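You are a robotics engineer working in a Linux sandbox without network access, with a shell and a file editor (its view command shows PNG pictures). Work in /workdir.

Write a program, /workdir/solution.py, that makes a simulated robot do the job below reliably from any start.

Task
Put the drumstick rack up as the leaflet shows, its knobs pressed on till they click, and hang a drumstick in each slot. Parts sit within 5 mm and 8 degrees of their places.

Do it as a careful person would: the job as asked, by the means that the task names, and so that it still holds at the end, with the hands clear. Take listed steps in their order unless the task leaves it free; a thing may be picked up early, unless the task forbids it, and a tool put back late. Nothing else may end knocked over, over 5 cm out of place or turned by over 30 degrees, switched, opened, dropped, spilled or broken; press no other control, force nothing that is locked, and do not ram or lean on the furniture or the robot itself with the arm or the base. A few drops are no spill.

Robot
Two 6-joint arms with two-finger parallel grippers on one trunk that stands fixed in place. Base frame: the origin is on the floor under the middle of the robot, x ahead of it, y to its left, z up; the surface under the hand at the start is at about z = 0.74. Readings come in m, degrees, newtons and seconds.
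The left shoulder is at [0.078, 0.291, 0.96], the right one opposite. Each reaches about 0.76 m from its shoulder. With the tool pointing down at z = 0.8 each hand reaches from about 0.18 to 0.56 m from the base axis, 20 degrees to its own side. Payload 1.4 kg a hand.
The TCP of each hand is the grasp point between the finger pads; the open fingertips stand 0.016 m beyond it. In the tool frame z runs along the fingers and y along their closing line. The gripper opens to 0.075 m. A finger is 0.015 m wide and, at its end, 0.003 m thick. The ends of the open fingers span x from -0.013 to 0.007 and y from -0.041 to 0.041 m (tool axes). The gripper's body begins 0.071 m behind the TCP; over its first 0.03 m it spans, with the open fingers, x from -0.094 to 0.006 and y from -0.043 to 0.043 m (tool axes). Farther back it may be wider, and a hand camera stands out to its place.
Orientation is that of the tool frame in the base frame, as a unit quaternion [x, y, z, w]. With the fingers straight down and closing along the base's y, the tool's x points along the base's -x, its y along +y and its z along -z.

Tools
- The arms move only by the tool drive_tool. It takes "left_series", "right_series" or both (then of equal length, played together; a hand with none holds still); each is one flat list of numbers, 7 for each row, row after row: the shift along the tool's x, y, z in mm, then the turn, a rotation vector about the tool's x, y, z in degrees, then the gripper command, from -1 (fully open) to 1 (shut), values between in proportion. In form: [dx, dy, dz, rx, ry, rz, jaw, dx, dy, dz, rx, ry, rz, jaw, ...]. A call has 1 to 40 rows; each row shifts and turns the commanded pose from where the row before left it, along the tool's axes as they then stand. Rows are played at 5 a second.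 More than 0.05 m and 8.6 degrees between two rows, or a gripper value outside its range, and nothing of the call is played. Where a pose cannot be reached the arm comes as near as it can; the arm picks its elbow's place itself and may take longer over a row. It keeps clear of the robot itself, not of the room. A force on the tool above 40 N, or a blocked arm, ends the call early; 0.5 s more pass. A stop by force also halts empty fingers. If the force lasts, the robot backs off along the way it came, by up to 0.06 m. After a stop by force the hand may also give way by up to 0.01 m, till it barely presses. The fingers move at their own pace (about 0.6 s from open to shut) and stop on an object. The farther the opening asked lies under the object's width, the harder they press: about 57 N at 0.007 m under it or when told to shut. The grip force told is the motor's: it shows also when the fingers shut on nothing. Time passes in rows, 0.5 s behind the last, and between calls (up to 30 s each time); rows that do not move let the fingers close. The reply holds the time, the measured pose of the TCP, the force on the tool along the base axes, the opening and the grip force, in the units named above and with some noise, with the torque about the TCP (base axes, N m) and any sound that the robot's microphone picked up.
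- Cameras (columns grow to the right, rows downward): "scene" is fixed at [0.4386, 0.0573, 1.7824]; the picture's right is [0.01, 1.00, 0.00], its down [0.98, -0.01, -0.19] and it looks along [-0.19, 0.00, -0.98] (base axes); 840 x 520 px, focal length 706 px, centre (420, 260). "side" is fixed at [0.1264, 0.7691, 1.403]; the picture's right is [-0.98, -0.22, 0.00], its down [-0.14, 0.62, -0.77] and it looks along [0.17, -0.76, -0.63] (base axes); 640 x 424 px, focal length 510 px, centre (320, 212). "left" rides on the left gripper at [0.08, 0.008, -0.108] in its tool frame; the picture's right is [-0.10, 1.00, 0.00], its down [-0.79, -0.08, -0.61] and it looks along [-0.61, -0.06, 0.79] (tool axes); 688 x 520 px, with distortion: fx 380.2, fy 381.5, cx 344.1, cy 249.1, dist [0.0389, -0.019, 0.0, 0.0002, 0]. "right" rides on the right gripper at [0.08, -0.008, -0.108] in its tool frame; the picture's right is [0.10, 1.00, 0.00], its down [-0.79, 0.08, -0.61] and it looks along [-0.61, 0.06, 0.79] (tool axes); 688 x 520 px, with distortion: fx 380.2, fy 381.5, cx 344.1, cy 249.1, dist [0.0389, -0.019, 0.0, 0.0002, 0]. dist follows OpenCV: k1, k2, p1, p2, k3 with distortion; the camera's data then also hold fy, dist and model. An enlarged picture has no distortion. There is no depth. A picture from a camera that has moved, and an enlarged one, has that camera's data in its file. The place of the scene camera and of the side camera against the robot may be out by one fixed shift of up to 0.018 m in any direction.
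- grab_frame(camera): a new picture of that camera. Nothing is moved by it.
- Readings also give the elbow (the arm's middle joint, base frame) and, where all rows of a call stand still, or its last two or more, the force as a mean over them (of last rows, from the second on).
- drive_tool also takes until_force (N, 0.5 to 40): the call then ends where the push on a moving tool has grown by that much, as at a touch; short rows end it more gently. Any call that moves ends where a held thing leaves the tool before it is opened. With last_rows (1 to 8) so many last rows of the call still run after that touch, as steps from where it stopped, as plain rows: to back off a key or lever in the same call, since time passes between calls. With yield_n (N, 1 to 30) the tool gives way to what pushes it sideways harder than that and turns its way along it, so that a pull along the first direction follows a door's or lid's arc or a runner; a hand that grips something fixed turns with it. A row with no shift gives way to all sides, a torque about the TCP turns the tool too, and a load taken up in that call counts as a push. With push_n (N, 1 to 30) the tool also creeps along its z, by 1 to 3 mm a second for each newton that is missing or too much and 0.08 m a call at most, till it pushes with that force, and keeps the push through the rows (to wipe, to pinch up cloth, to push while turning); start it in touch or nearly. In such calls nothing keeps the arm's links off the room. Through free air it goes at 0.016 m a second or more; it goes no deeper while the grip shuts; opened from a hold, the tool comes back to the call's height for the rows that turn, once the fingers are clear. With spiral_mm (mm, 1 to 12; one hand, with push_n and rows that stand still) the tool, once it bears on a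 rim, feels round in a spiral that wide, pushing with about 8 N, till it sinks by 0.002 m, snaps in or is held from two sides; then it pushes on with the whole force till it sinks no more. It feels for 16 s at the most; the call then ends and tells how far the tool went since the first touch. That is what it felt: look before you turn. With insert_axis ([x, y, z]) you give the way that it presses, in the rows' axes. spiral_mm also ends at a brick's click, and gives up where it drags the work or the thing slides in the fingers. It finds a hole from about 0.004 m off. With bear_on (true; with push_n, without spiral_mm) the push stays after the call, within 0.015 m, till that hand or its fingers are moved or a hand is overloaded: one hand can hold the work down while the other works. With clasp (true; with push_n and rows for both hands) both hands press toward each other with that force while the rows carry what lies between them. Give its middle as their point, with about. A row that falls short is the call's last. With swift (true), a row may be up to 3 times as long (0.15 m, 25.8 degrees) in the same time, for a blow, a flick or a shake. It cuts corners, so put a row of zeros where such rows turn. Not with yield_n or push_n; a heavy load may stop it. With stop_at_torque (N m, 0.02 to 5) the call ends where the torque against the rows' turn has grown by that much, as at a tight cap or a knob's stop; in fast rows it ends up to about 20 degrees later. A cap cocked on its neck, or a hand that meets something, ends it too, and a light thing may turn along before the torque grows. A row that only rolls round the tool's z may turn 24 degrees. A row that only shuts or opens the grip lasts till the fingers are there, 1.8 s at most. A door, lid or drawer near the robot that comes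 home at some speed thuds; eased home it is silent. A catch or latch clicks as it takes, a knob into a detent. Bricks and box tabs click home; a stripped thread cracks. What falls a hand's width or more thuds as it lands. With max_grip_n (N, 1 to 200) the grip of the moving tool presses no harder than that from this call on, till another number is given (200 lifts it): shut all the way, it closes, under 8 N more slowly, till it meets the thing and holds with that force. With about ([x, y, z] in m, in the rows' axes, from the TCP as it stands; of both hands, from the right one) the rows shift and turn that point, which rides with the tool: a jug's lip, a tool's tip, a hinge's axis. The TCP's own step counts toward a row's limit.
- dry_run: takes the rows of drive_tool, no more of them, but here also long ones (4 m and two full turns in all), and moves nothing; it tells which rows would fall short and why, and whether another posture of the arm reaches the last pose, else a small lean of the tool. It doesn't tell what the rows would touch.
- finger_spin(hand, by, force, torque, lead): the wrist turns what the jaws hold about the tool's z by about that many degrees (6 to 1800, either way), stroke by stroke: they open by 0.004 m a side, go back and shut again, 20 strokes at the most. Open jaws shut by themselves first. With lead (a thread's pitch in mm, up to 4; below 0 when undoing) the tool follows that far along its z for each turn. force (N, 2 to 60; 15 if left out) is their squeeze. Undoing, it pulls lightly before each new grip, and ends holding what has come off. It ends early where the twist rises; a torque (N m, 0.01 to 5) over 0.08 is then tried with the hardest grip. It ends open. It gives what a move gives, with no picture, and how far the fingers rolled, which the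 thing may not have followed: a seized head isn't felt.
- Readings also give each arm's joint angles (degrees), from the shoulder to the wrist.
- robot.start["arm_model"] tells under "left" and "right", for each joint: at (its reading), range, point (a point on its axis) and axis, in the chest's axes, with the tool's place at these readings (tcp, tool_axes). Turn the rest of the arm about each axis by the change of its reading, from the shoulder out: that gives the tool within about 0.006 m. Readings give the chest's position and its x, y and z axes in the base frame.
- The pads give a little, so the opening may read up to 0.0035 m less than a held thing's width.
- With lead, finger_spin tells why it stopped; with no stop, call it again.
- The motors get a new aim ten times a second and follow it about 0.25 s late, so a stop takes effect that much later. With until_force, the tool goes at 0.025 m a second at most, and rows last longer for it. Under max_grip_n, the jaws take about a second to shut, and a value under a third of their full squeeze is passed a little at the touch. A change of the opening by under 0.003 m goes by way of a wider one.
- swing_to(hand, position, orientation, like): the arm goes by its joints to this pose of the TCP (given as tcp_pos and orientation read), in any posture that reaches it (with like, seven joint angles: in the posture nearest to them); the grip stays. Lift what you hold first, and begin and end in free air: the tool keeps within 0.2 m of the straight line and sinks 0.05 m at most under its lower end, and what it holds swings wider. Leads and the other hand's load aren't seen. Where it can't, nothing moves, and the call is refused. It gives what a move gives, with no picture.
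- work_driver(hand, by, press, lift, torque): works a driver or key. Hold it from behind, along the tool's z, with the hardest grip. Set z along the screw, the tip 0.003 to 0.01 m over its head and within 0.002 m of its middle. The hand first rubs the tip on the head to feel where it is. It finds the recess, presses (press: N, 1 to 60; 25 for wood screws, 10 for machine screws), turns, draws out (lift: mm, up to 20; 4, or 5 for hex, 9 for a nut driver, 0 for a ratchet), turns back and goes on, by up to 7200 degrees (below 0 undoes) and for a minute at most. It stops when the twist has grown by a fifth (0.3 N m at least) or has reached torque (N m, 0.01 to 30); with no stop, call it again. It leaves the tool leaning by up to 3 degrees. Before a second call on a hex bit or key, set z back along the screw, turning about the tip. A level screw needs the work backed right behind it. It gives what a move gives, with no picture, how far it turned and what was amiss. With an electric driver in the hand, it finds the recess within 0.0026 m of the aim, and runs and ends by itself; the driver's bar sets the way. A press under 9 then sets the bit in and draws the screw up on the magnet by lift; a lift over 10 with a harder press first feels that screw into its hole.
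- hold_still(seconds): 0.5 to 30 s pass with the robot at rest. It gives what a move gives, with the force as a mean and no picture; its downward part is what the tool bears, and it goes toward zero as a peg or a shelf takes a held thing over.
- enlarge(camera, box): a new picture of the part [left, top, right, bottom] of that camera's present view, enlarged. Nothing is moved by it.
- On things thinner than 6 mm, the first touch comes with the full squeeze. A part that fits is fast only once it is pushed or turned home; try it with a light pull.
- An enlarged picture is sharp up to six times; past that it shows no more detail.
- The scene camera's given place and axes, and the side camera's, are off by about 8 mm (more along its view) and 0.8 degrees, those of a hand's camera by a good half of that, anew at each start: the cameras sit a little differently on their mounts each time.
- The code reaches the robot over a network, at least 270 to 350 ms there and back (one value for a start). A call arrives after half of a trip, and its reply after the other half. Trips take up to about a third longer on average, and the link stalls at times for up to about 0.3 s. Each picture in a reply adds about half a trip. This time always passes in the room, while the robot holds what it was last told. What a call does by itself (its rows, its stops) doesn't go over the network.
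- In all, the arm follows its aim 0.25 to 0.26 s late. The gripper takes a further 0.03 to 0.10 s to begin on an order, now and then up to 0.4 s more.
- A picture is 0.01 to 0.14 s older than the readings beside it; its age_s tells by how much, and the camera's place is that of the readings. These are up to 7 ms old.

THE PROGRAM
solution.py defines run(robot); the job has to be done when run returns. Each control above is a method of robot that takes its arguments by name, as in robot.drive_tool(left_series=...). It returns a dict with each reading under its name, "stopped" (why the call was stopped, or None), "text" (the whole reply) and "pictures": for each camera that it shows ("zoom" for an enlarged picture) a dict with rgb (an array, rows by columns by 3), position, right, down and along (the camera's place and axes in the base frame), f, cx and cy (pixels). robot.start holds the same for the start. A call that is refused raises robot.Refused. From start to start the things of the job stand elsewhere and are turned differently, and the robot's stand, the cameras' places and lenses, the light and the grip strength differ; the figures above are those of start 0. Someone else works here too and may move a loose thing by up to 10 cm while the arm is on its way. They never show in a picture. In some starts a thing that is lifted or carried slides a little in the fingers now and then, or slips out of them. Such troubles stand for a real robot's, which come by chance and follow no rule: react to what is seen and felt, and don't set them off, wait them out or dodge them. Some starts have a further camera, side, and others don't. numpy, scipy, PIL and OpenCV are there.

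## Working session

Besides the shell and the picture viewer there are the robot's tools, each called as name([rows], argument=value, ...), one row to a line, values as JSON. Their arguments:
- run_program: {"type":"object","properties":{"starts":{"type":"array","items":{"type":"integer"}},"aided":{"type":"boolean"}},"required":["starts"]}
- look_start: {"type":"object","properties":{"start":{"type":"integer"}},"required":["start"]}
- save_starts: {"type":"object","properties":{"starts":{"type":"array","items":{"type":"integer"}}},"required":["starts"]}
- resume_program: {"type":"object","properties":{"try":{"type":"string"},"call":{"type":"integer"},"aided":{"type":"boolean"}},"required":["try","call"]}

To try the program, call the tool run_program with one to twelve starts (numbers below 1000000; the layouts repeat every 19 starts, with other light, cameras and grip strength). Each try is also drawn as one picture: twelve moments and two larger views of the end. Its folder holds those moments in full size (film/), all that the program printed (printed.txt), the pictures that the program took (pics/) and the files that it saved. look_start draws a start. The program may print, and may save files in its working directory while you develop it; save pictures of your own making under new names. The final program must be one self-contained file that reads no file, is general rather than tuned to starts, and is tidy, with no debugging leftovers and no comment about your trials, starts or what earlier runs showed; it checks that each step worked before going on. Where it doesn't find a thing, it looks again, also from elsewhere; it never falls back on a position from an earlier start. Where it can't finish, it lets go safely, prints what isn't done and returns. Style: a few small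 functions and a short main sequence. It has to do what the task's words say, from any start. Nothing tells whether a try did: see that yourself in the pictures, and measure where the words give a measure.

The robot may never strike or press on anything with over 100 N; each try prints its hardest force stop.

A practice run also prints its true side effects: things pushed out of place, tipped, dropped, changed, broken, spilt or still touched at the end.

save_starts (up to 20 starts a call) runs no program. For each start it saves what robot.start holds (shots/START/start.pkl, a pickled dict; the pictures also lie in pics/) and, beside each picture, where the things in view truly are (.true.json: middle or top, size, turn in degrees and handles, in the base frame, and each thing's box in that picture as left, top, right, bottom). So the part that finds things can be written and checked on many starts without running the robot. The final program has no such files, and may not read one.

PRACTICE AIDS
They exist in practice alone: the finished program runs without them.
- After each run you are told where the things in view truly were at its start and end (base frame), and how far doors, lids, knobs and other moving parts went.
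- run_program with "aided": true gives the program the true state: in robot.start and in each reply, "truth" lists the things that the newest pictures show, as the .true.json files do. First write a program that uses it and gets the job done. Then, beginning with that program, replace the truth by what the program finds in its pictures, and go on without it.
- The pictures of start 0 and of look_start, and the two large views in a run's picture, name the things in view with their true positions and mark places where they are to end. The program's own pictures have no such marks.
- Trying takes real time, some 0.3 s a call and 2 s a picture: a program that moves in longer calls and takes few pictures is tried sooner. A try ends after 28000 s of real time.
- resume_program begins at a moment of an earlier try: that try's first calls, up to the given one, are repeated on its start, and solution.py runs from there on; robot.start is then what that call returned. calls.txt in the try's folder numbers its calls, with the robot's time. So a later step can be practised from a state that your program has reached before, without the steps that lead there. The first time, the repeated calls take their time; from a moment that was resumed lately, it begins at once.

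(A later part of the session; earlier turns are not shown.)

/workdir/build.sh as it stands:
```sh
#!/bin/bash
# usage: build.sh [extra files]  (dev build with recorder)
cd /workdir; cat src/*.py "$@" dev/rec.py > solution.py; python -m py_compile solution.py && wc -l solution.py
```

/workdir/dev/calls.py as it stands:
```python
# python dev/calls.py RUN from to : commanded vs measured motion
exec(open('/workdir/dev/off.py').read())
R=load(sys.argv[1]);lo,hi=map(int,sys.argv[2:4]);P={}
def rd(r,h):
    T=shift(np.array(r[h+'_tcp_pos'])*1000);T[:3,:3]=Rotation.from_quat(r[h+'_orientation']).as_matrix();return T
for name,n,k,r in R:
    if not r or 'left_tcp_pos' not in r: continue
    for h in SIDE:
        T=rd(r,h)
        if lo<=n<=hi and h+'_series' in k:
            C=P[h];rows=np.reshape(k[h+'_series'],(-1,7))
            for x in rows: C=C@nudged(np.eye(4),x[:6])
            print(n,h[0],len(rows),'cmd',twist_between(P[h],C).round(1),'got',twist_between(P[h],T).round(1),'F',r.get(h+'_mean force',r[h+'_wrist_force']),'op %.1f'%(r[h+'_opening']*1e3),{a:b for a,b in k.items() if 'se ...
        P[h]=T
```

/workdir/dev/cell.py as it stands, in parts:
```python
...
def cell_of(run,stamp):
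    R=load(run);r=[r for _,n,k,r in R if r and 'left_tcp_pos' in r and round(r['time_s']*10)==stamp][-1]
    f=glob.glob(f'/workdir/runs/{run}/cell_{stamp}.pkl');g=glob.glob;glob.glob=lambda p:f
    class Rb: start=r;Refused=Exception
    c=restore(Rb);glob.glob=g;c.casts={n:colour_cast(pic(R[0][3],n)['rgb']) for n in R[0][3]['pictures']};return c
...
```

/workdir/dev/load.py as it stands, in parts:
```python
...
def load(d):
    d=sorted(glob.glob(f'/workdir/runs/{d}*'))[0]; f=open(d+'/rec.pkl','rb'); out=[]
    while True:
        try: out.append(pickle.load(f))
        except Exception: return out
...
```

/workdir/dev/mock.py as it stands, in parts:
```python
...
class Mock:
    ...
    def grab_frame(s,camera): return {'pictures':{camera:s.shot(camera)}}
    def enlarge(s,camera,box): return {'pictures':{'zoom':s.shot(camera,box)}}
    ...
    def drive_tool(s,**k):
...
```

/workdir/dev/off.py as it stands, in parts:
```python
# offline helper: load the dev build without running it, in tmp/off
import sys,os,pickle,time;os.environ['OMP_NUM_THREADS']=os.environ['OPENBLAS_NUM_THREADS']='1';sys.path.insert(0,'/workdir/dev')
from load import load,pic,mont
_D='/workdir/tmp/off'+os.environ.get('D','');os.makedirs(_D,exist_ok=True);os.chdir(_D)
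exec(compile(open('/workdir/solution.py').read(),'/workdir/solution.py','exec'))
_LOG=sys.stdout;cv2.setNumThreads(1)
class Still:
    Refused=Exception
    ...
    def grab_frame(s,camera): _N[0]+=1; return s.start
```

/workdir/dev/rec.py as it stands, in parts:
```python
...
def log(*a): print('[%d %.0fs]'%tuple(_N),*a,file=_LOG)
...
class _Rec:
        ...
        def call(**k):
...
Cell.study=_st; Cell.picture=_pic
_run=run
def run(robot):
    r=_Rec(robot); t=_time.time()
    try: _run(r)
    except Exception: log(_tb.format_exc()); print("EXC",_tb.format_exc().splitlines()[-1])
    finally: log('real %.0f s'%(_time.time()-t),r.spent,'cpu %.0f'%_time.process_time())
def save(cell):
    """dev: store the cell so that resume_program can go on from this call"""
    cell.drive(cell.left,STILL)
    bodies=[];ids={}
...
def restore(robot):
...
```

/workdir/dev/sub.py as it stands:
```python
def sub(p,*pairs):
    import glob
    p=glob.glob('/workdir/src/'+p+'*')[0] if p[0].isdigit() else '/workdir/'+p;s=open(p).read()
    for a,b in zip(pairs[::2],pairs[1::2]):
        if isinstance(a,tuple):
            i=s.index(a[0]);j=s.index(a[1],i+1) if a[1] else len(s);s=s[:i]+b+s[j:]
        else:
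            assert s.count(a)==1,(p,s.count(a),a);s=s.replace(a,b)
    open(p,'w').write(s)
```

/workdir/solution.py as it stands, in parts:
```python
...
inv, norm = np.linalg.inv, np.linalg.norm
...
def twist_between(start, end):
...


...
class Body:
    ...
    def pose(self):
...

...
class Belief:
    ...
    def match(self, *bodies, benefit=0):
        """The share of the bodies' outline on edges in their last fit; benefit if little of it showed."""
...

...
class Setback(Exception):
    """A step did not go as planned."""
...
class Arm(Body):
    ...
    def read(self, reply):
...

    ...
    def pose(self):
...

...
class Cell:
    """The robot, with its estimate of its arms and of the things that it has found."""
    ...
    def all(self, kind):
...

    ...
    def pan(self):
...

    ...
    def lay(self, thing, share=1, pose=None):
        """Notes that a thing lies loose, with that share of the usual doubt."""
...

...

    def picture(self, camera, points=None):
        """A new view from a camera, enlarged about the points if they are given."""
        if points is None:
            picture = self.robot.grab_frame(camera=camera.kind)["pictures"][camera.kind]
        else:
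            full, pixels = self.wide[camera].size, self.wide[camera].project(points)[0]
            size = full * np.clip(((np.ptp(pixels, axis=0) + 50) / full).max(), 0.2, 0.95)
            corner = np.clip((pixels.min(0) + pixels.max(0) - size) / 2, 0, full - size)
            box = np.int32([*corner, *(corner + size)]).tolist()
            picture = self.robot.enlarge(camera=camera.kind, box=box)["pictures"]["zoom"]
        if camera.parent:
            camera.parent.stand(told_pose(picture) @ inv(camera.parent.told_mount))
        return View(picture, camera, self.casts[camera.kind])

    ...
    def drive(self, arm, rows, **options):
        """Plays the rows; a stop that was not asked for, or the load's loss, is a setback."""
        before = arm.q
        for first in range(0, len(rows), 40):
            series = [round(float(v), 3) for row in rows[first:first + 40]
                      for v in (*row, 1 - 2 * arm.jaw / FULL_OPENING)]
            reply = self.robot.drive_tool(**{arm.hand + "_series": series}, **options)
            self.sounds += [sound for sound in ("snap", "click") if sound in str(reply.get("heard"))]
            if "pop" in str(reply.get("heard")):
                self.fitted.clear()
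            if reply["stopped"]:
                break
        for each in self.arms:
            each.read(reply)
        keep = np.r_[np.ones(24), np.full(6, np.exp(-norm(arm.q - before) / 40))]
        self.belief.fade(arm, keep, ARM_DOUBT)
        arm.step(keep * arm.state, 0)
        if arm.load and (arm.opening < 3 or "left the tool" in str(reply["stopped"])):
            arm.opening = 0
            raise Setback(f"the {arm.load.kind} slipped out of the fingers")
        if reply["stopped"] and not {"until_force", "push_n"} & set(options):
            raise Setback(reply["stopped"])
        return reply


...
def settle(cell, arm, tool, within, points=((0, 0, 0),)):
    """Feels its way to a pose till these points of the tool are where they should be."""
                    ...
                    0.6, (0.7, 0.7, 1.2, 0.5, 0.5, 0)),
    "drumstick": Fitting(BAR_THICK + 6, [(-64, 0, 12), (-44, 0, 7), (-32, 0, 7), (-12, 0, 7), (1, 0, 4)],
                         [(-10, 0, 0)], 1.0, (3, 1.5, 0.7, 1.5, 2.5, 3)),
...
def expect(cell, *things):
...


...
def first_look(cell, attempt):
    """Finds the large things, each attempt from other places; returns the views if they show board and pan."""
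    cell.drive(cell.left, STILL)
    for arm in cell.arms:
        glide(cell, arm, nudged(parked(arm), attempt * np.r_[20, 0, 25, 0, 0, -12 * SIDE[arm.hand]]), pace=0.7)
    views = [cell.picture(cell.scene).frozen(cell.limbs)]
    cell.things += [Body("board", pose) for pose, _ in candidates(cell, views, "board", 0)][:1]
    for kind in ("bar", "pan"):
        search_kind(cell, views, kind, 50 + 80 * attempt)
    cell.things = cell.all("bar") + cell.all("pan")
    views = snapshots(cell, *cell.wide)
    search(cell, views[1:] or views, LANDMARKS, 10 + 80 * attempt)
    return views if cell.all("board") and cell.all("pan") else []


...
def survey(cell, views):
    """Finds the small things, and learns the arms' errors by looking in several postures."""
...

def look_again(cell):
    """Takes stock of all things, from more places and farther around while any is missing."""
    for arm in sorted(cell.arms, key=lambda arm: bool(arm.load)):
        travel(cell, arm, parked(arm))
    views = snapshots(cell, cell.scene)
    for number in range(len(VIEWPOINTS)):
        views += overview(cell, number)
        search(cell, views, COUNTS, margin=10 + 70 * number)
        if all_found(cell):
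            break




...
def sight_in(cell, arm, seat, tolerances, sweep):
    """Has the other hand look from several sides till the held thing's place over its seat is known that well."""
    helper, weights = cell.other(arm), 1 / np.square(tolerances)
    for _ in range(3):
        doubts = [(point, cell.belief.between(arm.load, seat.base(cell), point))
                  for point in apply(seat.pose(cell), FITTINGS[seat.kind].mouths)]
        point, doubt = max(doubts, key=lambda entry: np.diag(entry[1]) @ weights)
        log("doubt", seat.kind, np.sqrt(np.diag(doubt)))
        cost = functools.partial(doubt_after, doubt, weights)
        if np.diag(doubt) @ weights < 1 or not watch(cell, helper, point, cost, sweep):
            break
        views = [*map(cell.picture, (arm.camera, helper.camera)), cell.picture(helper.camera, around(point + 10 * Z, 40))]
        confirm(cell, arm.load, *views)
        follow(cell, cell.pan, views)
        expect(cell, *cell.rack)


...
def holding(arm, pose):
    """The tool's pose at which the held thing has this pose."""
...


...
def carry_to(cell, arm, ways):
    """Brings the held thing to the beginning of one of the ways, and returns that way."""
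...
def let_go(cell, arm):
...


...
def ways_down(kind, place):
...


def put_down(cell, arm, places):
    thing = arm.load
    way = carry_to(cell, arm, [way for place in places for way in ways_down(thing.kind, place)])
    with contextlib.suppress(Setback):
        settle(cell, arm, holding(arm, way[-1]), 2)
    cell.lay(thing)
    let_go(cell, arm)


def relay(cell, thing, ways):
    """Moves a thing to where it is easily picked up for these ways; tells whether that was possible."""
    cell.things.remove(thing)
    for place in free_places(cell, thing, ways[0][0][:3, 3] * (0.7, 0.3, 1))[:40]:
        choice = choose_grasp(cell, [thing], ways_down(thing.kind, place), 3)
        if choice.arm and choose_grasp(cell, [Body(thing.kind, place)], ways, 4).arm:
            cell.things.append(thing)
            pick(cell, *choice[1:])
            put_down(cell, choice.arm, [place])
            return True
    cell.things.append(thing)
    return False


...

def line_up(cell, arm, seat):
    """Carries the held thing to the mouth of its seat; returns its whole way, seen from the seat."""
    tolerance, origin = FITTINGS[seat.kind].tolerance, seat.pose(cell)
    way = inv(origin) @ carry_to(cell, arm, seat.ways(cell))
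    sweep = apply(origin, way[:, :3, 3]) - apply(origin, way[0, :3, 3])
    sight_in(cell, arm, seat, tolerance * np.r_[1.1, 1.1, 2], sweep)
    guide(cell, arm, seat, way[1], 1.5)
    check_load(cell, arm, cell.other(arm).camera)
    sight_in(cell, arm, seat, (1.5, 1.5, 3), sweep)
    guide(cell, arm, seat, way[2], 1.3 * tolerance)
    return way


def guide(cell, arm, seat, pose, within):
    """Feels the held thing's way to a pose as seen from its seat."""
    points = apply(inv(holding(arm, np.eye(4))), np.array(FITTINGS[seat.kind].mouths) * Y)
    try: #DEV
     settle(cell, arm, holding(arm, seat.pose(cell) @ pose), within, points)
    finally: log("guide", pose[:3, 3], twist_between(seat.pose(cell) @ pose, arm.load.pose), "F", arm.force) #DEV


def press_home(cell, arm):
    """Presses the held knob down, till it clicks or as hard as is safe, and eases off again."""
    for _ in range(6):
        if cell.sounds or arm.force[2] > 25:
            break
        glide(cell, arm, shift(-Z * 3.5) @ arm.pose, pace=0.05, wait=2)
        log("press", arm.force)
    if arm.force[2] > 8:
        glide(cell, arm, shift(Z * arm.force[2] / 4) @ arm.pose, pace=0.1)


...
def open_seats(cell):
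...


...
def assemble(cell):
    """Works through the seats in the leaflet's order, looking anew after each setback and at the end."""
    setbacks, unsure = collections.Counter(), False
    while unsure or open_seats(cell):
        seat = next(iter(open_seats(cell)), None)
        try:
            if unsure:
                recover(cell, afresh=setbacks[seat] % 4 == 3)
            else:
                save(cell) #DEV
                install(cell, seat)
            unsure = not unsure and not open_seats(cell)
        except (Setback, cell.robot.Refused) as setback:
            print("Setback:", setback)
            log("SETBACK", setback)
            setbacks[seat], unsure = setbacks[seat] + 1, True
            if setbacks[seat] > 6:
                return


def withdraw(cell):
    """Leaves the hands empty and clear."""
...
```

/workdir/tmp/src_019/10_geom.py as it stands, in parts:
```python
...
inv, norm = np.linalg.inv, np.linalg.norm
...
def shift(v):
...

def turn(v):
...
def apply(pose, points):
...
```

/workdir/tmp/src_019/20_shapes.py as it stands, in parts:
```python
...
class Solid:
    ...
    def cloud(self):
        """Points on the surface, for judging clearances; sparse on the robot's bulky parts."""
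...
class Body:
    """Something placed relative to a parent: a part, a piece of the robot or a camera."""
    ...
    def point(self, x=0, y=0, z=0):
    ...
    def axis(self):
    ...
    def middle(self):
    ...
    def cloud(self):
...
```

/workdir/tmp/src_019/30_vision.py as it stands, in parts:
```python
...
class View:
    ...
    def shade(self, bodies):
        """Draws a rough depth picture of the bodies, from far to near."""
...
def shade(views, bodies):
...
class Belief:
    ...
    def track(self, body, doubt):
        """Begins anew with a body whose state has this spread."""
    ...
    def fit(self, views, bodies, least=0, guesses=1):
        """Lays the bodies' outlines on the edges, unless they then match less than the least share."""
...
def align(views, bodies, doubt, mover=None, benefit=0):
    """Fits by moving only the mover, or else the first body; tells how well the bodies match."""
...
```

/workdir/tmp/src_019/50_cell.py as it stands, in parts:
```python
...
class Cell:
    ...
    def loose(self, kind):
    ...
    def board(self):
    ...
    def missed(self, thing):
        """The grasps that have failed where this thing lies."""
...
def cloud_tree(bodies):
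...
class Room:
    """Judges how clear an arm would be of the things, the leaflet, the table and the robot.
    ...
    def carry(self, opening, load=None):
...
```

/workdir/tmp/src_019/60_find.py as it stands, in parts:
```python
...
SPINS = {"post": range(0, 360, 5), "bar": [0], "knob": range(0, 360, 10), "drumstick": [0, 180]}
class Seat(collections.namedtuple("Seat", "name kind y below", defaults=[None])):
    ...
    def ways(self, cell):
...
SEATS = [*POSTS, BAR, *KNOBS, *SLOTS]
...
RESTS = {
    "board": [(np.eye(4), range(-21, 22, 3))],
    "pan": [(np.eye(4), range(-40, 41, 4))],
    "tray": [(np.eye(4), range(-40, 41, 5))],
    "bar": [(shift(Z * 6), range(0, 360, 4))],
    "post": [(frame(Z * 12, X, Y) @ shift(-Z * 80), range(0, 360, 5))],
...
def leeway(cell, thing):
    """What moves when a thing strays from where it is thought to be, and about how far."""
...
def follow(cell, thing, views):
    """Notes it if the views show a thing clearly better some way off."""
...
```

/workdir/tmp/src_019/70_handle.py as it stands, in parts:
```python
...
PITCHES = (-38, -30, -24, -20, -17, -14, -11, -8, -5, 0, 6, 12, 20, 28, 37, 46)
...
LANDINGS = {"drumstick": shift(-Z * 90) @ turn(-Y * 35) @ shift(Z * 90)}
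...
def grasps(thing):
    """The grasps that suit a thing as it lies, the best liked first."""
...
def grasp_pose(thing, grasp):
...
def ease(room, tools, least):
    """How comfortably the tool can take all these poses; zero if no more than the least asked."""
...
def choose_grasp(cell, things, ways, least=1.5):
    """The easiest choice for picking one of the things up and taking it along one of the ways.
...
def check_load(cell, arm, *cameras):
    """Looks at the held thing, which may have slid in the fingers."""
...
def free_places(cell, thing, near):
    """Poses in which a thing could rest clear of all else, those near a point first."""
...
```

```bash
cd /workdir && grep -E "^\[(4[0-9]|5[0-9]) " runs/019_start114/log.txt | grep -E "guide|doubt|GRIP|watch" | sed 's/err .*GRIP/GRIP/' | cut -c1-150; python dev/calls.py 019_start114 54 61 | cut -c1-200; grep -E "^\[(6[0-9]|7[0-5]) " runs/019_start120/log.txt | grep -E "guide|doubt|GRIP|watch" | sed 's/err .*GRIP/GRIP/' | cut -c1-150;python dev/calls.py 019_start120 70 76 | cut -c1-200; grep -h -E "guide \[ ?-?0\. +-?0\. +24\.\]" runs/01[89]_*/log.txt | cut -c1-120 | awk '{$1="";$2="";print}' | cut -c20-
```

```text
[40 115s]      GRIP [0.2, 0.3, -0.6, -0.1, 0.8, 0.5]
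[40 115s] doubt post [1.79 4.76 2.34]
[40 115s] watch left from [-146.83   41.65  210.49]
[44 122s]      GRIP [1.8, 0.3, -2.1, -0.1, 0.0, 0.6]
[44 122s] doubt post [0.86 0.34 1.04]
[44 122s] watch left from [  0.   190.    62.46]
[48 131s]      GRIP [1.5, 0.3, -2.1, -0.1, 0.1, 0.6]
[48 131s] doubt post [0.27 0.24 0.34]
[49 135s] guide [-0. -0. 39.] [-1.27 -0.61  0.58  0.03 -0.    0.1 ] F [-2.42 -2.41  0.86]
[51 135s]      GRIP [1.5, 0.3, -2.1, -0.1, 0.1, 0.6]
[51 135s] doubt post [0.27 0.34 0.48]
[56 144s] guide [ 0.  -0.  32.5] [-0.12  0.1   0.29  0.03 -0.1   0.22] F [-1.1  -0.8  -3.02]
[59 149s] guide [-0. -0. 24.] [ 0.26  3.03  3.76  0.75 -0.45  0.37] F [-0.35 -1.    3.6 ]
[59 149s] guide [ 0.  -0.  32.5] [ 0.26  3.03 -4.74  0.75 -0.45  0.37] F [-0.35 -1.    3.6 ]
54 r 3 cmd [-0.9 -0.6 -0.1 -0.1  0.  -0.2] got [-2.  -0.8 -1.1 -0.2  0.   0. ] F [2.72, 2.4, -3.82] op 10.9 {'until_force': 14} 
55 r 3 cmd [ 1.1  0.2  1.   0.1 -0.  -0.2] got [ 1.2 -0.8  0.   0.1 -0.1 -0.1] F [0.1, 0.52, -2.45] op 10.9 {'until_force': 14} 
56 r 3 cmd [-0.1  1.   1.   0.   0.1 -0.2] got [-0.3  1.   1.3  0.1 -0.1  0.1] F [-1.1, -0.8, -3.02] op 10.9 {'until_force': 14} 
57 r 4 cmd [ 0.1  0.1 -8.8 -0.   0.1 -0.2] got [ 0.1  1.1 -4.3  0.6 -0.1 -0.4] F [-1.25, -1.69, 3.01] op 10.9 {'until_force': 14} 
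58 r 4 cmd [ 0.  -1.  -4.5 -0.6  0.2  0.2] got [ 1.  -0.4 -0.5  0.1 -0.2  0.3] F [-3.17, -3.11, 3.34] op 10.9 {'until_force': 14} 
59 r 4 cmd [-1.  -0.6 -4.  -0.7  0.4 -0.2] got [-1.5  0.9 -0.3  0.1 -0.1  0.2] F [-0.35, -1.0, 3.6] op 10.9 {'until_force': 14} 
60 r 5 cmd [ 0.7 -1.7 11.3 -0.7  0.5 -0.4] got [ 1.1 -2.7  3.1 -1.9  0.8 -0.8] F [2.95, 2.76, -3.53] op 10.9 {'until_force': 14} 
61 r 4 cmd [-0.4  1.   8.2  1.1 -0.3  0.5] got [-0.4 -0.9  3.   0.1  0.2 -0. ] F [1.83, 1.72, -3.87] op 10.9 {'until_force': 14} 
[62 176s]      GRIP [1.5, -0.1, -1.9, 0.0, -1.5, -0.4]
[62 176s] doubt post [0.81 0.22 0.87]
[62 176s] watch left from [ -3.85 225.64 129.13]
[66 187s]      GRIP [1.5, -0.1, -1.9, 0.0, -1.4, -0.4]
[66 187s] doubt post [0.28 0.22 0.33]
[69 194s] guide [ 0.  0. 39.] [ 0.29 -0.61 -1.22 -0.19 -0.31  0.08] F [ 0.75  0.99 -1.94]
[71 194s]      GRIP [1.6, -0.1, -1.9, 0.0, -1.4, -0.4]
[71 194s] doubt post [0.29 0.32 0.48]
[72 197s] guide [ 0.   0.  32.5] [ 0.18 -0.01  0.4  -0.43 -0.08  0.29] F [-2.43 -3.15  0.58]
[75 202s] guide [ 0.  0. 24.] [ 2.04  2.11  3.38  0.97 -0.51 -0.01] F [-1.45 -1.28  2.86]
[75 202s] guide [ 0.   0.  32.5] [ 2.04  2.11 -5.12  0.97 -0.51 -0.01] F [-1.45 -1.28  2.86]
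72 r 4 cmd [ 0.6  0.6 -4.8  0.1 -0.  -0.4] got [ 1.   1.  -4.5 -0.2  0.1  0.1] F [-2.43, -3.15, 0.58] op 10.9 {'until_force': 14} 
73 r 5 cmd [-0.2 -0.6 -9.   0.4  0.1 -0.3] got [ 0.4  0.3 -4.8  1.  -0.2 -0.5] F [-3.36, -4.32, 3.61] op 10.9 {'until_force': 14} 
74 r 3 cmd [-0.6 -0.9 -4.2 -0.6  0.3  0.2] got [-0.5  0.  -0.4  0.2 -0.  -0. ] F [-0.23, -0.54, 2.7] op 10.9 {'until_force': 14} 
75 r 4 cmd [-0.1 -0.9 -3.8 -0.8  0.3  0.2] got [ 1.  -0.7 -0.5  0.2 -0.2  0.2] F [-1.45, -1.28, 2.86] op 10.9 {'until_force': 14} 
76 r 5 cmd [-1.  -0.5 11.7 -1.   0.5  0. ] got [-2.1 -1.9  2.6 -2.1  1.   0.1] F [1.39, 1.76, -3.96] op 10.9 {'until_force': 14} 
] [ 0.31 0.78 1.27 0.16 -0.4 -0.04] F [-0.31 -1.06 0.92]
] [ 0.77 0.54 1.36 0.23 -0.31 -0.04] F [ 0.55 -0.25 1.43]
] [-0.06 0.21 3.04 0.02 0.11 0.32] F [-3.07 -3.6 2.02]
] [ 0.23 -0.26 -0.39 -0.05 0.06 -0.04] F [-0.91 -0.76 1.36]
] [ 0.24 0.85 1.33 0.45 -0.19 -0.07] F [-0.03 0.61 0.87]
] [ 0.55 0.26 -0.58 -0.07 0.07 -0.31] F [ 0.95 0.91 -3.38]
] [-0.5 -0.4 0.58 -0.19 0.07 -0.01] F [-2.75 -3.74 0.72]
] [-0.3 0.17 0.61 0.07 0.08 0.01] F [-0.33 -0.67 0.02]
.] [ 1.55 -0.22 -0.77 0.02 -0.42 -0.18] F [-0.18 -0.25 -1.15]
] [ 0.46 0.11 0.29 0.03 0.03 -0.04] F [ 0.2 -0.12 0.77]
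] [ 0.64 0.64 2.55 0.22 -0.32 -0.26] F [0.4 0.34 0.95]
] [ 0.69 1.54 0.33 -0.08 -0.43 0.23] F [ 1.85 0.01 -0.26]
] [ 0.04 0.58 2.23 0.19 -0.15 0.15] F [-2.88 -2.73 0.39]
] [-0.04 0.78 -0.32 0.13 0.04 0.13] F [-1.5 -0.76 1.2 ]
] [ 0.31 -0.22 1.45 -0.07 0.04 -0.21] F [0.45 0.35 1.07]
.] [ 0.4 -0.75 1.34 0.06 -0.36 0.37] F [-1.1 0.9 1.65]
.] [-0.47 -0.28 1.8 -0.16 0.16 -0.03] F [-1.4 -1.48 0.83]
] [ 0.64 -0.28 0.5 0.22 -0.19 0.24] F [-0.75 0.08 1.3 ]
] [-1.73 0.21 -1.38 -0.54 0.59 -0.17] F [-1.41 -1.42 0.75]
] [-0.08 0.16 -0.08 0.02 -0.14 0.03] F [0.06 0.17 1.52]
.] [ 0.26 3.03 3.76 0.75 -0.45 0.37] F [-0.35 -1. 3.6 ]
] [-1.12 -0.67 -1.02 -0.19 0.41 0.04] F [-1.08 -1.56 1.03]
] [-0.59 -0.02 -0.17 0. -0.06 0.01] F [0.16 0.34 1.77]
.] [ 0. 0.33 1.28 0.17 -0.12 -0.05] F [ 0.37 -0.06 1.06]
] [ 0.48 0.18 2.61 -0.05 -0.17 0.06] F [ 0.95 -0.12 2.23]
] [ 1.13 0.54 -1.25 0.42 -0.26 -0.06] F [-2.12 -3.5 1.25]
.] [ 1.19 0.15 0.65 0.27 -0.53 -0.02] F [-0.79 0.44 1.7 ]
.] [-0.43 0.02 -0.15 -0.04 0.06 -0.01] F [-2.76 -2.49 0.98]
] [-0.86 0.3 0.29 -0.02 0.2 0.13] F [-0.48 -0.24 1.27]
] [ 0.55 0.47 -1.04 -0.05 -0.13 -0.26] F [ 1.52 1.87 -2.57]
] [ 0.81 -0.41 -0.42 -0.01 -0.13 -0.14] F [-0.89 -0.23 1.48]
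] [ 2.04 2.11 3.38 0.97 -0.51 -0.01] F [-1.45 -1.28 2.86]
] [-0.18 0.38 -0.13 -0.18 0.07 -0.13] F [-1.29 -3.09 0.55]
] [ 0.84 0.57 0.87 0.21 -0.24 -0.36] F [-1.98 -2.51 5.53]
] [ 0.5 0.61 -0.61 0.29 -0.11 0.25] F [-3.28 -3.25 0.87]
] [ 1.22 0.14 -0.39 0.1 -0.27 0.16] F [-0.73 0.28 1.05]
.] [ 0.68 -0.13 0.8 0.16 -0.39 -0.07] F [-0.12 0.14 0.67]
] [ 1.68 0.37 0.15 0.24 -0.86 0.21] F [-0.76 -0.07 1.46]
] [-0.26 0.41 1.46 0.06 -0.14 -0.15] F [ 0.03 -0.13 0.91]
] [ 0.38 0.56 -0.11 0.04 -0.22 0.29] F [ 0.35 -0.03 -1.09]
] [ 0.79 0.12 -0.05 0.17 -0.07 -0.08] F [-1.94 -1.27 0.37]
] [ 0.97 -0.32 0.01 0.1 0.04 -0.08] F [-1.9 -0.19 1.3 ]
.] [ 0.46 0.78 3.19 0.12 -0.29 0.03] F [-0.9 -1.28 0.11]
] [ 0.87 1.01 1.56 0.22 -0.05 0.09] F [0.26 0.07 1.25]
```

```bash
cd /workdir && cat > tmp/e1.py <<'EOF'
import sys;sys.path.insert(0,'dev')
from sub import sub
sub('60',"[(-64, 0, 12), (-44, 0, 7), (-32, 0, 7), (-12, 0, 7), (1, 0, 4)]","[(-64, 0, 12), (-44, 0, 9), (-32, 0, 9), (-12, 0, 9), (1, 0, 6)]",
 '''    """Finds the large things, each attempt from other places; returns the views if they show board and pan."""''',
 '''    """Finds the large things, each attempt from other places, and returns the views."""''',
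 '''    return views if cell.all("board") and cell.all("pan") else []
''','''    if not (cell.all("board") and cell.all("pan")):
        raise Setback("the pan on its board is not to be seen")
    return views
''',
 '''def look_again(cell):''','''def take_stock(robot):
    """The cell with the things in it found; with none if the pan is nowhere to be seen."""
    for attempt in range(3):
        with contextlib.suppress(Setback):
            cell = Cell(robot)
            survey(cell, first_look(cell, attempt))
            return cell
    return Cell(robot)


def look_again(cell):''',
 '''"""Takes stock of all things, from''','''"""Finds all things anew, from''')
sub('50','''    def picture(self, camera, points=None):''','''    def call(self, control, **arguments):
        try:
            return control(**arguments)
        except self.robot.Refused as refusal:
            raise Setback(refusal) from refusal

    def picture(self, camera, points=None):''',
 'self.robot.grab_frame(camera=camera.kind)','self.call(self.robot.grab_frame, camera=camera.kind)',
 'self.robot.enlarge(camera=camera.kind, box=box)','self.call(self.robot.enlarge, camera=camera.kind, box=box)',
 'self.robot.drive_tool(**{','self.call(self.robot.drive_tool, **{')
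sub('70',("def put_down(","def relay("),'''def put_down(cell, arm, places):
    """Lays the held thing in the easiest of some places."""
    thing = arm.load
    way = carry_to(cell, arm, [way for place in places for way in ways_down(thing.kind, place)])
    with contextlib.suppress(Setback):
        settle(cell, arm, holding(arm, way[-1]), 2)
    cell.lay(thing, 1, min(places, key=lambda place: norm((ways_down(thing.kind, place)[0] - way)[..., 2:])))
    let_go(cell, arm)


''')
sub('80',("    try: #DEV","def press_home"),'''    settle(cell, arm, holding(arm, seat.pose(cell) @ pose), within, points)


''',
"        expect(cell, *cell.rack)\n","        if cell.belief.match(*cell.rack) < 0.5:\n            expect(cell, cell.pan)\n",
"                save(cell) #DEV\n","",
"except (Setback, cell.robot.Refused) as setback:","except Setback as setback:",
"if setbacks[seat] > 6:","if setbacks[seat] == PATIENCE:",
"def line_up(","PATIENCE = 10\n\n\ndef line_up(",
("def run(robot):",None),'''def run(robot):
    cell = take_stock(robot)
    if cell.things:
        assemble(cell)
        withdraw(cell)
    for seat in open_seats(cell):
        print(f"Not done: the {seat.name}")
''')
sub('dev/rec.py','''    try: _run(r)
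''','''    try:
        if cell := restore(r): assemble(cell), withdraw(cell), print(open_seats(cell))
        else: _run(r)
''','''_run=run
''','''_run=run;_guide=guide;_install=install
def guide(cell,arm,seat,pose,within):
    try: _guide(cell,arm,seat,pose,within)
    finally: log("guide", pose[:3, 3], twist_between(seat.pose(cell) @ pose, arm.load.pose), "F", arm.force)
def install(cell,seat): save(cell);_install(cell,seat)
''')
EOF
python tmp/e1.py && cat > final.sh <<'EOF'
#!/bin/bash
# final build: no log lines, no recorder
cd /workdir; python - <<'PY'
import glob,re
s='\n\n\n'.join(open(f).read().strip('\n') for f in sorted(glob.glob('src/*.py')))+'\n'
s=re.sub(r'(?m)^ *log\(.*\n','',s)
open('solution.py','w').write(s)
print(len(s.splitlines()),'lines; longest',max(map(len,s.splitlines())),'; over 120:',sum(len(l)>120 for l in s.splitlines()))
PY
python -m py_compile solution.py; python -m pyflakes solution.py 2>/dev/null; grep -nE "\blog\(|DEV|open\(|pickle" solution.py
EOF
chmod +x final.sh; ./final.sh; awk 'length>120{print FILENAME": "FNR": "length}' solution.py; ./build.sh; (D=0 DROP=2,7 timeout 1500 python dev/mock.py 0 > tmp/m0.txt 2>&1 & D=1 DROP=4 timeout 1500 python dev/mock.py 1 > tmp/m1.txt 2>&1; wait); cat tmp/m0.txt tmp/m1.txt | cut -c1-400; grep -E "SETB|INST|fell|Error" tmp/off0/log0.txt tmp/off1/log1.txt | cut -c1-120
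```

```text
1769 lines; longest 130 ; over 120: 12
solution.py: 154: 121
solution.py: 308: 130
solution.py: 426: 123
solution.py: 462: 121
solution.py: 545: 122
solution.py: 700: 125
solution.py: 1112: 122
solution.py: 1115: 126
solution.py: 1191: 124
solution.py: 1309: 122
solution.py: 1457: 122
solution.py: 1726: 123
1887 solution.py
Still running in the background as job /tmp/bash_jobs.1000/c08cc0c5b44b (pid 9120).
```

```bash
cd /workdir; cat tmp/m0.txt tmp/m1.txt | cut -c1-400; grep -E "SETB|INST|fell|Error" tmp/off0/log0.txt tmp/off1/log1.txt | cut -c1-120; tail -n 3 tmp/off0/log0.txt tmp/off1/log1.txt | cut -c1-200
```

```text
Setback: the post slipped out of the fingers
Setback: the drumstick slipped out of the fingers
Setback: the drumstick is not where it should be
Setback: the drumstick is not where it should be
Setback: the drumstick is not where it should be
Setback: the drumstick is not where it should be
Setback: the drumstick is not where it should be
Setback: the drumstick is not where it should be
Setback: the drumstick is not where it should be
Setback: the drumstick is not where it should be
Setback: the drumstick is not where it should be
Not done: the drumstick 1 from the right
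Not done: the drumstick 2 from the right
Not done: the drumstick 3 from the right
Not done: the drumstick 4 from the right
Not done: the drumstick 5 from the right
0 calls 319 sim s 876 [('bar', 0, 0, 144), ('post', 0, -150, 4), ('post', 0, 150, 4), ('knob', 0, 150, 153), ('knob', 0, -150, 153), ('drum', -125, -164, 67), ('drum', -92, 345, 17), ('drum', -46, 275, 17), ('drum', -11, 345, 17), ('drum', 46, 275, 17)]
tmp/off0/log0.txt:[60 137s] INSTALLED left post 0.029219130140715786 [-0.03 -0.   -0.01  0.    0.    0.  ]
tmp/off0/log0.txt:[73 168s] MOCK fell post [ 118.5  -224.82    6.  ] [-0.99  0.12  0.  ]
tmp/off0/log0.txt:[73 171s] SETBACK the post slipped out of the fingers
tmp/off0/log0.txt:[113 260s] INSTALLED right post 0.04033236970455341 [ 0.01  0.04  0.01 -0.02  0.   -0.  ]
tmp/off0/log0.txt:[146 340s] INSTALLED bar 0.26067145654054724 [-0.01  0.22 -0.08  0.01  0.02  0.04]
tmp/off0/log0.txt:[179 425s] INSTALLED left knob 0.093279742938353 [-0.06  0.05  0.05  0.02  0.01  0.  ]
tmp/off0/log0.txt:[209 493s] INSTALLED right knob 0.09982988583825653 [ 0.03  0.04  0.09 -0.02  0.02  0.  ]
tmp/off0/log0.txt:[223 538s] MOCK fell drumstick [-93.31 194.01  13.33] [ 0.07 -0.99 -0.07]
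tmp/off0/log0.txt:[223 543s] SETBACK the drumstick slipped out of the fingers
tmp/off0/log0.txt:[250 622s] SETBACK the drumstick is not where it should be
tmp/off0/log0.txt:[258 649s] SETBACK the drumstick is not where it should be
tmp/off0/log0.txt:[265 676s] SETBACK the drumstick is not where it should be
tmp/off0/log0.txt:[273 705s] SETBACK the drumstick is not where it should be
tmp/off0/log0.txt:[281 735s] SETBACK the drumstick is not where it should be
tmp/off0/log0.txt:[289 766s] SETBACK the drumstick is not where it should be
tmp/off0/log0.txt:[296 793s] SETBACK the drumstick is not where it should be
tmp/off0/log0.txt:[304 822s] SETBACK the drumstick is not where it should be
tmp/off0/log0.txt:[312 852s] SETBACK the drumstick is not where it should be
tmp/off1/log1.txt:[60 137s] INSTALLED left post 0.038009879082342886 [-0.04  0.    0.    0.02  0.02  0.  ]
tmp/off1/log1.txt:[92 207s] INSTALLED right post 0.03889294156867092 [ 0.04  0.    0.01 -0.02  0.07  0.  ]
tmp/off1/log1.txt:[125 281s] INSTALLED bar 0.20413324732813987 [ 0.09  0.03 -0.01  0.03 -0.12 -0.04]
tmp/off1/log1.txt:[139 318s] MOCK fell knob [-119.79 -305.45   20.  ] [ 0.  0. -1.]
tmp/off1/log1.txt:[139 321s] SETBACK the knob slipped out of the fingers
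tmp/off1/log1.txt:[154 360s] SETBACK no knob can be reached
tmp/off1/log1.txt:[193 459s] INSTALLED left knob 0.10635165873525276 [-0.01  0.1   0.03 -0.01  0.01 -0.  ]
tmp/off1/log1.txt:[199 475s] SETBACK no knob can be reached
tmp/off1/log1.txt:[212 512s] SETBACK no knob can be reached
tmp/off1/log1.txt:[225 549s] SETBACK no knob can be reached
tmp/off1/log1.txt:[238 586s] SETBACK no knob can be reached
tmp/off1/log1.txt:[251 623s] SETBACK no knob can be reached
tmp/off1/log1.txt:[264 660s] SETBACK no knob can be reached
tmp/off1/log1.txt:[277 697s] SETBACK no knob can be reached
tmp/off1/log1.txt:[290 734s] SETBACK no knob can be reached
tmp/off1/log1.txt:[303 771s] SETBACK no knob can be reached
==> tmp/off0/log0.txt <==
[314 858s] strayed? drumstick 0.14 0.3 [  1.49  -0.15  -0.94  -0.18 -18.77  -0.03] 
[317 866s] MOCK released drumstick [-125.45 -164.25   66.66] [ 0.   -0.63  0.78]
[319 876s] real 530 s {'drive_tool': [180, 3.5], 'grab_frame': [117, 6.9], 'enlarge': [22, 1.6]} cpu 525

==> tmp/off1/log1.txt <==
[316 808s] grasp 0 None None
[316 808s] grasp 0 None None
[316 808s] grasp 0 None None
```

```bash
cd /workdir; pkill -f mock.py; cat > tmp/e1.py <<'EOF'
import sys;sys.path.insert(0,'dev')
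from sub import sub
sub('60',("def follow(","def expect("),'''def follow(cell, thing, views):
    """Notes it if the views show a thing clearly better some way off; a held one may have swung far."""
    bodies, (mover, doubt) = cell.rack if thing is cell.pan else [thing], leeway(cell, thing)
    shade(views, cell.limbs + [other for other in cell.things if other is not thing])
    before, near = mover.state, align(views, bodies, 0 * doubt, mover)
    for swing in (0, 25, -25, 50, -50, 75, -75) if thing in cell.loads and near < 0.4 else [0]:
        mover.state = before @ turn(Y * swing)
        if align(views, bodies, doubt, mover) > max(near + 0.12, 0.5):
            log("strayed YES", thing.kind, round(near, 2), twist_between(before, mover.state))
            cell.belief.track(mover, doubt / 2)
            cell.belief.fit(views, bodies)
            return
    mover.state = before


''')
sub('70','''        before = arm.grip.state
        check_load(cell, arm)
''','''        before = arm.grip.state
        with contextlib.suppress(Setback):
            check_load(cell, arm)
''')
sub('80','''    way = inv(origin) @ carry_to(cell, arm, seat.ways(cell))
''','''    way = inv(origin) @ carry_to(cell, arm, seat.ways(cell))
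    expect(cell, arm.load)
''')
EOF
python tmp/e1.py; ./build.sh; grep -E "SAVED|INST" runs/019_start117/log.txt | cut -c1-60 | head -12; ls runs/019_start117/cell_*; cat > tmp/feas.py <<'EOF'
# feasibility of fetching a dropped thing: python tmp/feas.py RUN stamp seatindex restindex n
exec(open('/workdir/dev/cell.py').read())
_LOG=open('/dev/null','w')
run_,stamp,si,ri,n=sys.argv[1],*map(int,sys.argv[2:6])
c=cell_of(run_,stamp);seat=SEATS[si];t=c.loose(seat.kind)[0];rng=np.random.default_rng(si+ri);p0=t.middle()*(1,1,0)+c.level.point()*Z
pick=lambda *a:None;put_down=lambda c,a,p:got.append(p[0])
for k in range(n):
    while True:
        pose=shift(p0+np.r_[rng.normal(0,45,2),0])@turn(Z*(y:=rng.uniform(-180,180)*(.15 if t.kind=='bar' else 1)+180))@RESTS[t.kind][ri][0];b=Body(t.kind,pose)
        b.state=shift(Z*(p0[2]-b.cloud()[:,2].min()))@pose
        if cloud_tree([o for o in c.things+c.fixtures if o is not t]).query(b.cloud())[0].min()>3 and (abs(b.middle()-c.board.point())[:2]<[140,430]).all(): break
    c.lay(t,1,b.pose);t0=time.time();got=[];ch=choose_grasp(c,[t],seat.ways(c))
    r=ch.ease<4 and relay(c,t,seat.ways(c))
    print(seat.name,t.middle().round(),round(y),'direct %.1f'%ch.ease,ch.arm and (ch.arm.hand,ch.grasp.yaw,ch.grasp.pitch),'relay',r,got and (got[0][:3,3].round(),got[0][:3,2].round(1)),'%.0fs'%(time.time()-t0),flush=True)
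EOF
```

```text
1891 solution.py
[24 63s] SAVED call 24
[62 144s] INSTALLED left post 0.090688012735259 [ 0.09  0.  
[63 146s] SAVED call 63
[101 227s] INSTALLED right post 0.0217937013169631 [-0.01 -0
[102 230s] SAVED call 102
[141 309s] INSTALLED bar 0.4112393458762689 [ 0.24 -0.11 -0.
[142 312s] SAVED call 142
[179 399s] INSTALLED left knob 0.3545997456772829 [-0.11  0.
[180 401s] SAVED call 180
[218 478s] INSTALLED right knob 0.6637901323104447 [0.08 0.0
[219 480s] SAVED call 219
[255 568s] INSTALLED drumstick 1 from the right 1.6538684148
runs/019_start117/cell_1465.pkl
runs/019_start117/cell_2298.pkl
runs/019_start117/cell_3117.pkl
runs/019_start117/cell_4012.pkl
runs/019_start117/cell_4801.pkl
runs/019_start117/cell_5711.pkl
runs/019_start117/cell_629.pkl
runs/019_start117/cell_6640.pkl
runs/019_start117/cell_7501.pkl
runs/019_start117/cell_8382.pkl
```

```bash
cd /workdir; (timeout 560 python tmp/feas.py 019_start117 3117 3 1 10 > tmp/f0.txt 2>&1 & timeout 560 python tmp/feas.py 019_start117 4012 4 1 10 > tmp/f1.txt 2>&1; wait); cat tmp/f0.txt tmp/f1.txt | sed 's/array//g' | cut -c1-170
```

```text
left knob [ 264. -250.  767.] 351 direct 8.2 ('right', 0, -11) relay False [] 1s
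left knob [ 324. -317.  767.] 136 direct 4.6 ('right', 0, -30) relay False [] 1s
left knob [ 266. -235.  767.] 314 direct 8.2 ('right', 0, -11) relay False [] 1s
left knob [ 306. -232.  767.] 172 direct 0.0 None relay True (([277.,  47., 767.]), ([-0.7,  0.7,  0. ])) 17s
left knob [ 308. -220.  767.] 354 direct 8.2 ('right', 0, -11) relay False [] 1s
left knob [ 395. -328.  767.] 334 direct 8.2 ('right', 0, -11) relay False [] 1s
left knob [ 280. -282.  767.] 254 direct 8.1 ('right', 0, -11) relay False [] 1s
left knob [ 263. -226.  767.] 48 direct 7.3 ('left', 0, -17) relay False [] 1s
left knob [ 362. -325.  767.] 180 direct 2.8 ('right', 180, 28) relay True (([326., 151., 767.]), ([-0.7, -0.7,  0. ])) 25s
left knob [ 254. -209.  767.] 81 direct 8.2 ('right', 0, -11) relay False [] 2s
right knob [ 501. -290.  768.] 138 direct 4.7 ('right', 180, 37) relay False [] 1s
right knob [ 456. -376.  768.] 18 direct 2.1 ('right', 0, 0) relay False [] 8s
right knob [ 438. -268.  768.] 323 direct 3.8 ('right', 0, -11) relay False [] 15s
right knob [ 405. -345.  768.] 177 direct 4.6 ('right', 180, 37) relay False [] 1s
right knob [ 454. -362.  768.] 200 direct 4.6 ('right', 180, 37) relay False [] 1s
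right knob [ 506. -344.  768.] 23 direct 0.0 None relay False [] 6s
right knob [ 500. -304.  768.] 82 direct 7.1 ('right', 0, -5) relay False [] 1s
right knob [ 469. -385.  768.] 7 direct 1.3 ('right', 0, 0) relay False [] 7s
right knob [ 425. -340.  768.] 181 direct 4.6 ('right', 180, 37) relay False [] 1s
right knob [ 469. -389.  768.] 117 direct 5.1 ('right', 0, -24) relay False [] 1s
```

```bash
cd /workdir; cat > tmp/e1.py <<'EOF'
import sys;sys.path.insert(0,'dev')
from sub import sub
sub('70','''# How far off its way a thing may lean, and how it is tilted when it is put down.''','''# How far off its way a thing may lean, and how it may be tilted when it is put down.''',
'''LANDINGS = {"drumstick": shift(-Z * 90) @ turn(-Y * 35) @ shift(Z * 90)}''','''LANDINGS = {"drumstick": [-35], "knob": (0, 24, -24)}''',
"thing.kind, [], np.random.default_rng(0)","thing.kind, [], np.random.default_rng(len(cell.misses))",
"jitter.normal(0, 50)","jitter.normal(0, spread)",
"    rests = [(rest, yaws)","    spread = 50 + 80 * len(cell.missed(thing))\n    rests = [(rest, yaws)",
("def ways_down(","def put_down("),'''def ways_down(thing, place):
    """Ways to put a thing down so that it comes to rest in this place."""
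    cloud, ways = Body(thing.kind).cloud(), []
    for tilt in LANDINGS.get(thing.kind, [0]) if min(place[2, 2], thing.axis[2]) < 0.7 else [0]:
        pose = place @ shift(cloud.mean(0)) @ turn(Y * tilt) @ shift(-cloud.mean(0))
        sunk = apply(place, cloud)[:, 2].min() - apply(pose, cloud)[:, 2].min()
        way = np.array([shift(Z * (sunk + height)) @ pose for height in (45, 2)])
        ways += [way @ turn(Z * spin) for spin in SPINS[thing.kind]]
    return ways


''',
"ways_down(thing.kind, place)])","ways_down(thing, place)])",
"norm((ways_down(thing.kind, place)[0] - way)[..., 2:])","norm((ways_down(thing, place)[0] - way)[..., 2:] * (30, 1))",
"ways_down(thing.kind, place), 3)","ways_down(thing, place), 3)")
EOF
python tmp/e1.py; ./build.sh; for f in runs/01[3-9]_*/log.txt; do grep -B3 "left the tool" $f | grep -E "opening|left the tool" | tr '\n' ' ' | sed 's/reply drive_tool//; s/the held thing left.*//' | cut -c1-140 | sed "s|^|$(dirname $f | cut -c6-) |"; done
( (timeout 280 python tmp/feas.py 019_start117 3117 3 2 4; timeout 280 python tmp/feas.py 019_start117 629 0 0 8) > tmp/f0.txt 2>&1 & (timeout 200 python tmp/feas.py 019_start117 4012 4 1 8; timeout 150 python tmp/feas.py 019_start117 2298 2 0 5; timeout 200 python tmp/feas.py 019_start117 8382 9 0 8) > tmp/f1.txt 2>&1; wait); cat tmp/f0.txt tmp/f1.txt | sed 's/array//g' | cut -c1-170
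```

```text
1898 solution.py
015_start19 [242 529s] opening 25.7 [-2.88 -0.67  0.52] [243 534s]     {'stopped': 'stopped in row 17 (left hand): 
016_start102 [259 649s] opening 26.1 [-1.47 -0.84  0.26] [260 653s]     {'stopped': 'stopped in row 17 (left hand): 
016_start106 [150 383s]     {'stopped': 'stopped in row 17 (left hand): 
016_start25 [246 637s] opening 25.9 [-1.23 -0.13  0.28] [247 641s]     {'stopped': 'stopped in row 14 (left hand): 
018_start112 [283 761s] opening 25.7 [ 0.29 -0.48  0.21] [284 765s]     {'stopped': 'stopped in row 18 (left hand): 
019_start120 [33 92s] opening 10.9 [-2.83 -0.37  1.21] [34 94s]     {'stopped': 'stopped in row 7 (right hand): 
left knob [ 258. -302.  767.] 186 direct 0.0 None relay False [] 168s
left post [ 478. -231.  760.] 196 direct 0.8 ('right', 180, 20) relay False [] 41s
left post [ 354. -303.  760.] 1 direct 3.9 ('right', 0, -5) relay True (([ 318., -205.,  760.]), ([0., 1., 0.])) 11s
left post [ 311. -280.  760.] 263 direct 3.9 ('right', 0, -5) relay True (([ 318., -205.,  760.]), ([0., 1., 0.])) 16s
left post [ 480. -301.  760.] 233 direct 0.9 ('right', 180, 20) relay True (([ 318., -295.,  760.]), ([0., 1., 0.])) 18s
left post [ 377. -292.  760.] 234 direct 2.5 ('right', 0, -17) relay True (([ 318., -205.,  760.]), ([0., 1., 0.])) 15s
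left post [ 442. -329.  760.] 19 direct 0.0 None relay True (([ 318., -205.,  760.]), ([0., 1., 0.])) 13s
left post [ 465. -302.  760.] 180 direct 0.9 ('right', 180, 20) relay True (([ 318., -295.,  760.]), ([0., 1., 0.])) 21s
left post [ 400. -319.  760.] 256 direct 3.9 ('right', 0, -5) relay True (([ 318., -205.,  760.]), ([0., 1., 0.])) 18s
right knob [ 501. -290.  768.] 138 direct 4.7 ('right', 180, 37) relay False [] 1s
right knob [ 456. -376.  768.] 18 direct 2.1 ('right', 0, 0) relay False [] 10s
right knob [ 438. -268.  768.] 323 direct 3.8 ('right', 0, -11) relay False [] 20s
right knob [ 405. -345.  768.] 177 direct 4.6 ('right', 180, 37) relay False [] 1s
right knob [ 454. -362.  768.] 200 direct 4.6 ('right', 180, 37) relay False [] 1s
right knob [ 506. -344.  768.] 23 direct 0.0 None relay False [] 7s
right knob [ 500. -304.  768.] 82 direct 7.1 ('right', 0, -5) relay False [] 1s
right knob [ 469. -385.  768.] 7 direct 1.3 ('right', 0, 0) relay False [] 9s
bar [340.  44. 761.] 177 direct 1.8 ('left', 90, -14) relay False [] 4s
bar [355.  37. 761.] 175 direct 1.2 ('left', 90, -8) relay False [] 4s
bar [413.  -5. 761.] 156 direct 0.9 ('left', -90, 12) relay False [] 4s
bar [238.  48. 761.] 175 direct 1.7 ('left', 90, -14) relay False [] 4s
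bar [347.  45. 761.] 194 direct 0.0 None relay False [] 3s
drumstick 5 from the right [437. 374. 774.] 217 direct 11.8 ('left', 180, 0) relay False [] 1s
drumstick 5 from the right [420. 264. 774.] 23 direct 11.1 ('left', 0, 12) relay False [] 1s
drumstick 5 from the right [464. 349. 774.] 255 direct 11.2 ('left', 180, -11) relay False [] 1s
drumstick 5 from the right [419. 389. 774.] 32 direct 11.1 ('left', 0, 12) relay False [] 1s
drumstick 5 from the right [432. 290. 774.] 22 direct 9.7 ('left', 0, 28) relay False [] 1s
drumstick 5 from the right [456. 366. 774.] 224 direct 11.8 ('left', 180, 0) relay False [] 1s
drumstick 5 from the right [453. 317. 774.] 68 direct 11.8 ('left', 0, 0) relay False [] 1s
drumstick 5 from the right [414. 302. 774.] 96 direct 11.8 ('left', 0, 0) relay False [] 2s
```

```bash
cd /workdir; cat > tmp/f2.py <<'EOF'
exec(open('/workdir/dev/cell.py').read())
_LOG=open('/dev/null','w')
c=cell_of('019_start117',3117);seat=SEATS[3];t=c.loose('knob')[0]
c.lay(t,1,shift([300,-260,c.level.point()[2]])@RESTS['knob'][2][0]);ways=seat.ways(c)
c.things.remove(t)
room=Room(c,c.right,[t],alone=True).carry(36)
for p in PITCHES: print(p,max(round(ease(room,[grasp_pose(t,g)],0),1) for g in grasps(t) if g.pitch==p),end='; ')
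for place in free_places(c,t,ways[0][0][:3,3]*(.7,.3,1))[:8]:
    t0=time.time();a=choose_grasp(c,[t],ways_down(t,place),0.1);b=choose_grasp(c,[Body('knob',place)],ways,0.1)
    print(place[:3,3].round(),place[:3,2].round(1),round(a.ease,1),a.grasp and a.grasp[3:5],round(b.ease,1),round(time.time()-t0),flush=True)
EOF
timeout 500 python tmp/f2.py
```

```text
-38 0; -30 0.6; -24 1.7; -20 2.6; -17 3.1; -14 3.4; -11 3.7; -8 4.2; -5 4.7; 0 5.6; 6 4.3; 12 3.1; 20 2.1; 28 1.5; 37 0.5; 46 0.1; [285.  -6. 767.] [1. 0. 0.] 0 None 0 11
[287. 151. 767.] [ 0.7 -0.7  0. ] 0 None 0 5
[305.  24. 767.] [-1.  0.  0.] 0 None 6.7 5
[279. 174. 767.] [-1.  0.  0.] 0 None 2.6 5
[327.  61. 767.] [-0.7 -0.7  0. ] 0 None 8.0 5
[288.  47. 767.] [0.7 0.7 0. ] 0.2 (255, 37) 1.3 9
[280.  24. 767.] [-1.  0.  0.] 0 None 3.5 5
[288. -13. 767.] [0.7 0.7 0. ] 0.2 (255, 37) 0 9
```

```bash
cd /workdir; cat > tmp/e1.py <<'EOF'
import sys;sys.path.insert(0,'dev')
from sub import sub
sub('70','"knob": [([Z * 11], [22]','"knob": [(np.outer((11, 5), Z), [22]')
EOF
python tmp/e1.py; ./build.sh; timeout 500 python tmp/f2.py
```

```text
1898 solution.py
-38 14; -30 14; -24 14; -20 14; -17 14; -14 14; -11 14; -8 14; -5 14; 0 14; 6 14; 12 14; 20 14; 28 14; 37 14; 46 14; [285.  -6. 767.] [1. 0. 0.] 2.3 (60, 46) 0 22
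[287. 151. 767.] [ 0.7 -0.7  0. ] 2.5 (75, 46) 1.5 10
[305.  24. 767.] [-1.  0.  0.] 0 None 6.7 10
[279. 174. 767.] [-1.  0.  0.] 0 None 2.6 10
[327.  61. 767.] [-0.7 -0.7  0. ] 0 None 8.0 11
[288.  47. 767.] [0.7 0.7 0. ] 9.6 (270, 46) 1.3 13
[280.  24. 767.] [-1.  0.  0.] 0 None 3.5 14
[288. -13. 767.] [0.7 0.7 0. ] 9.6 (270, 46) 0 16
```

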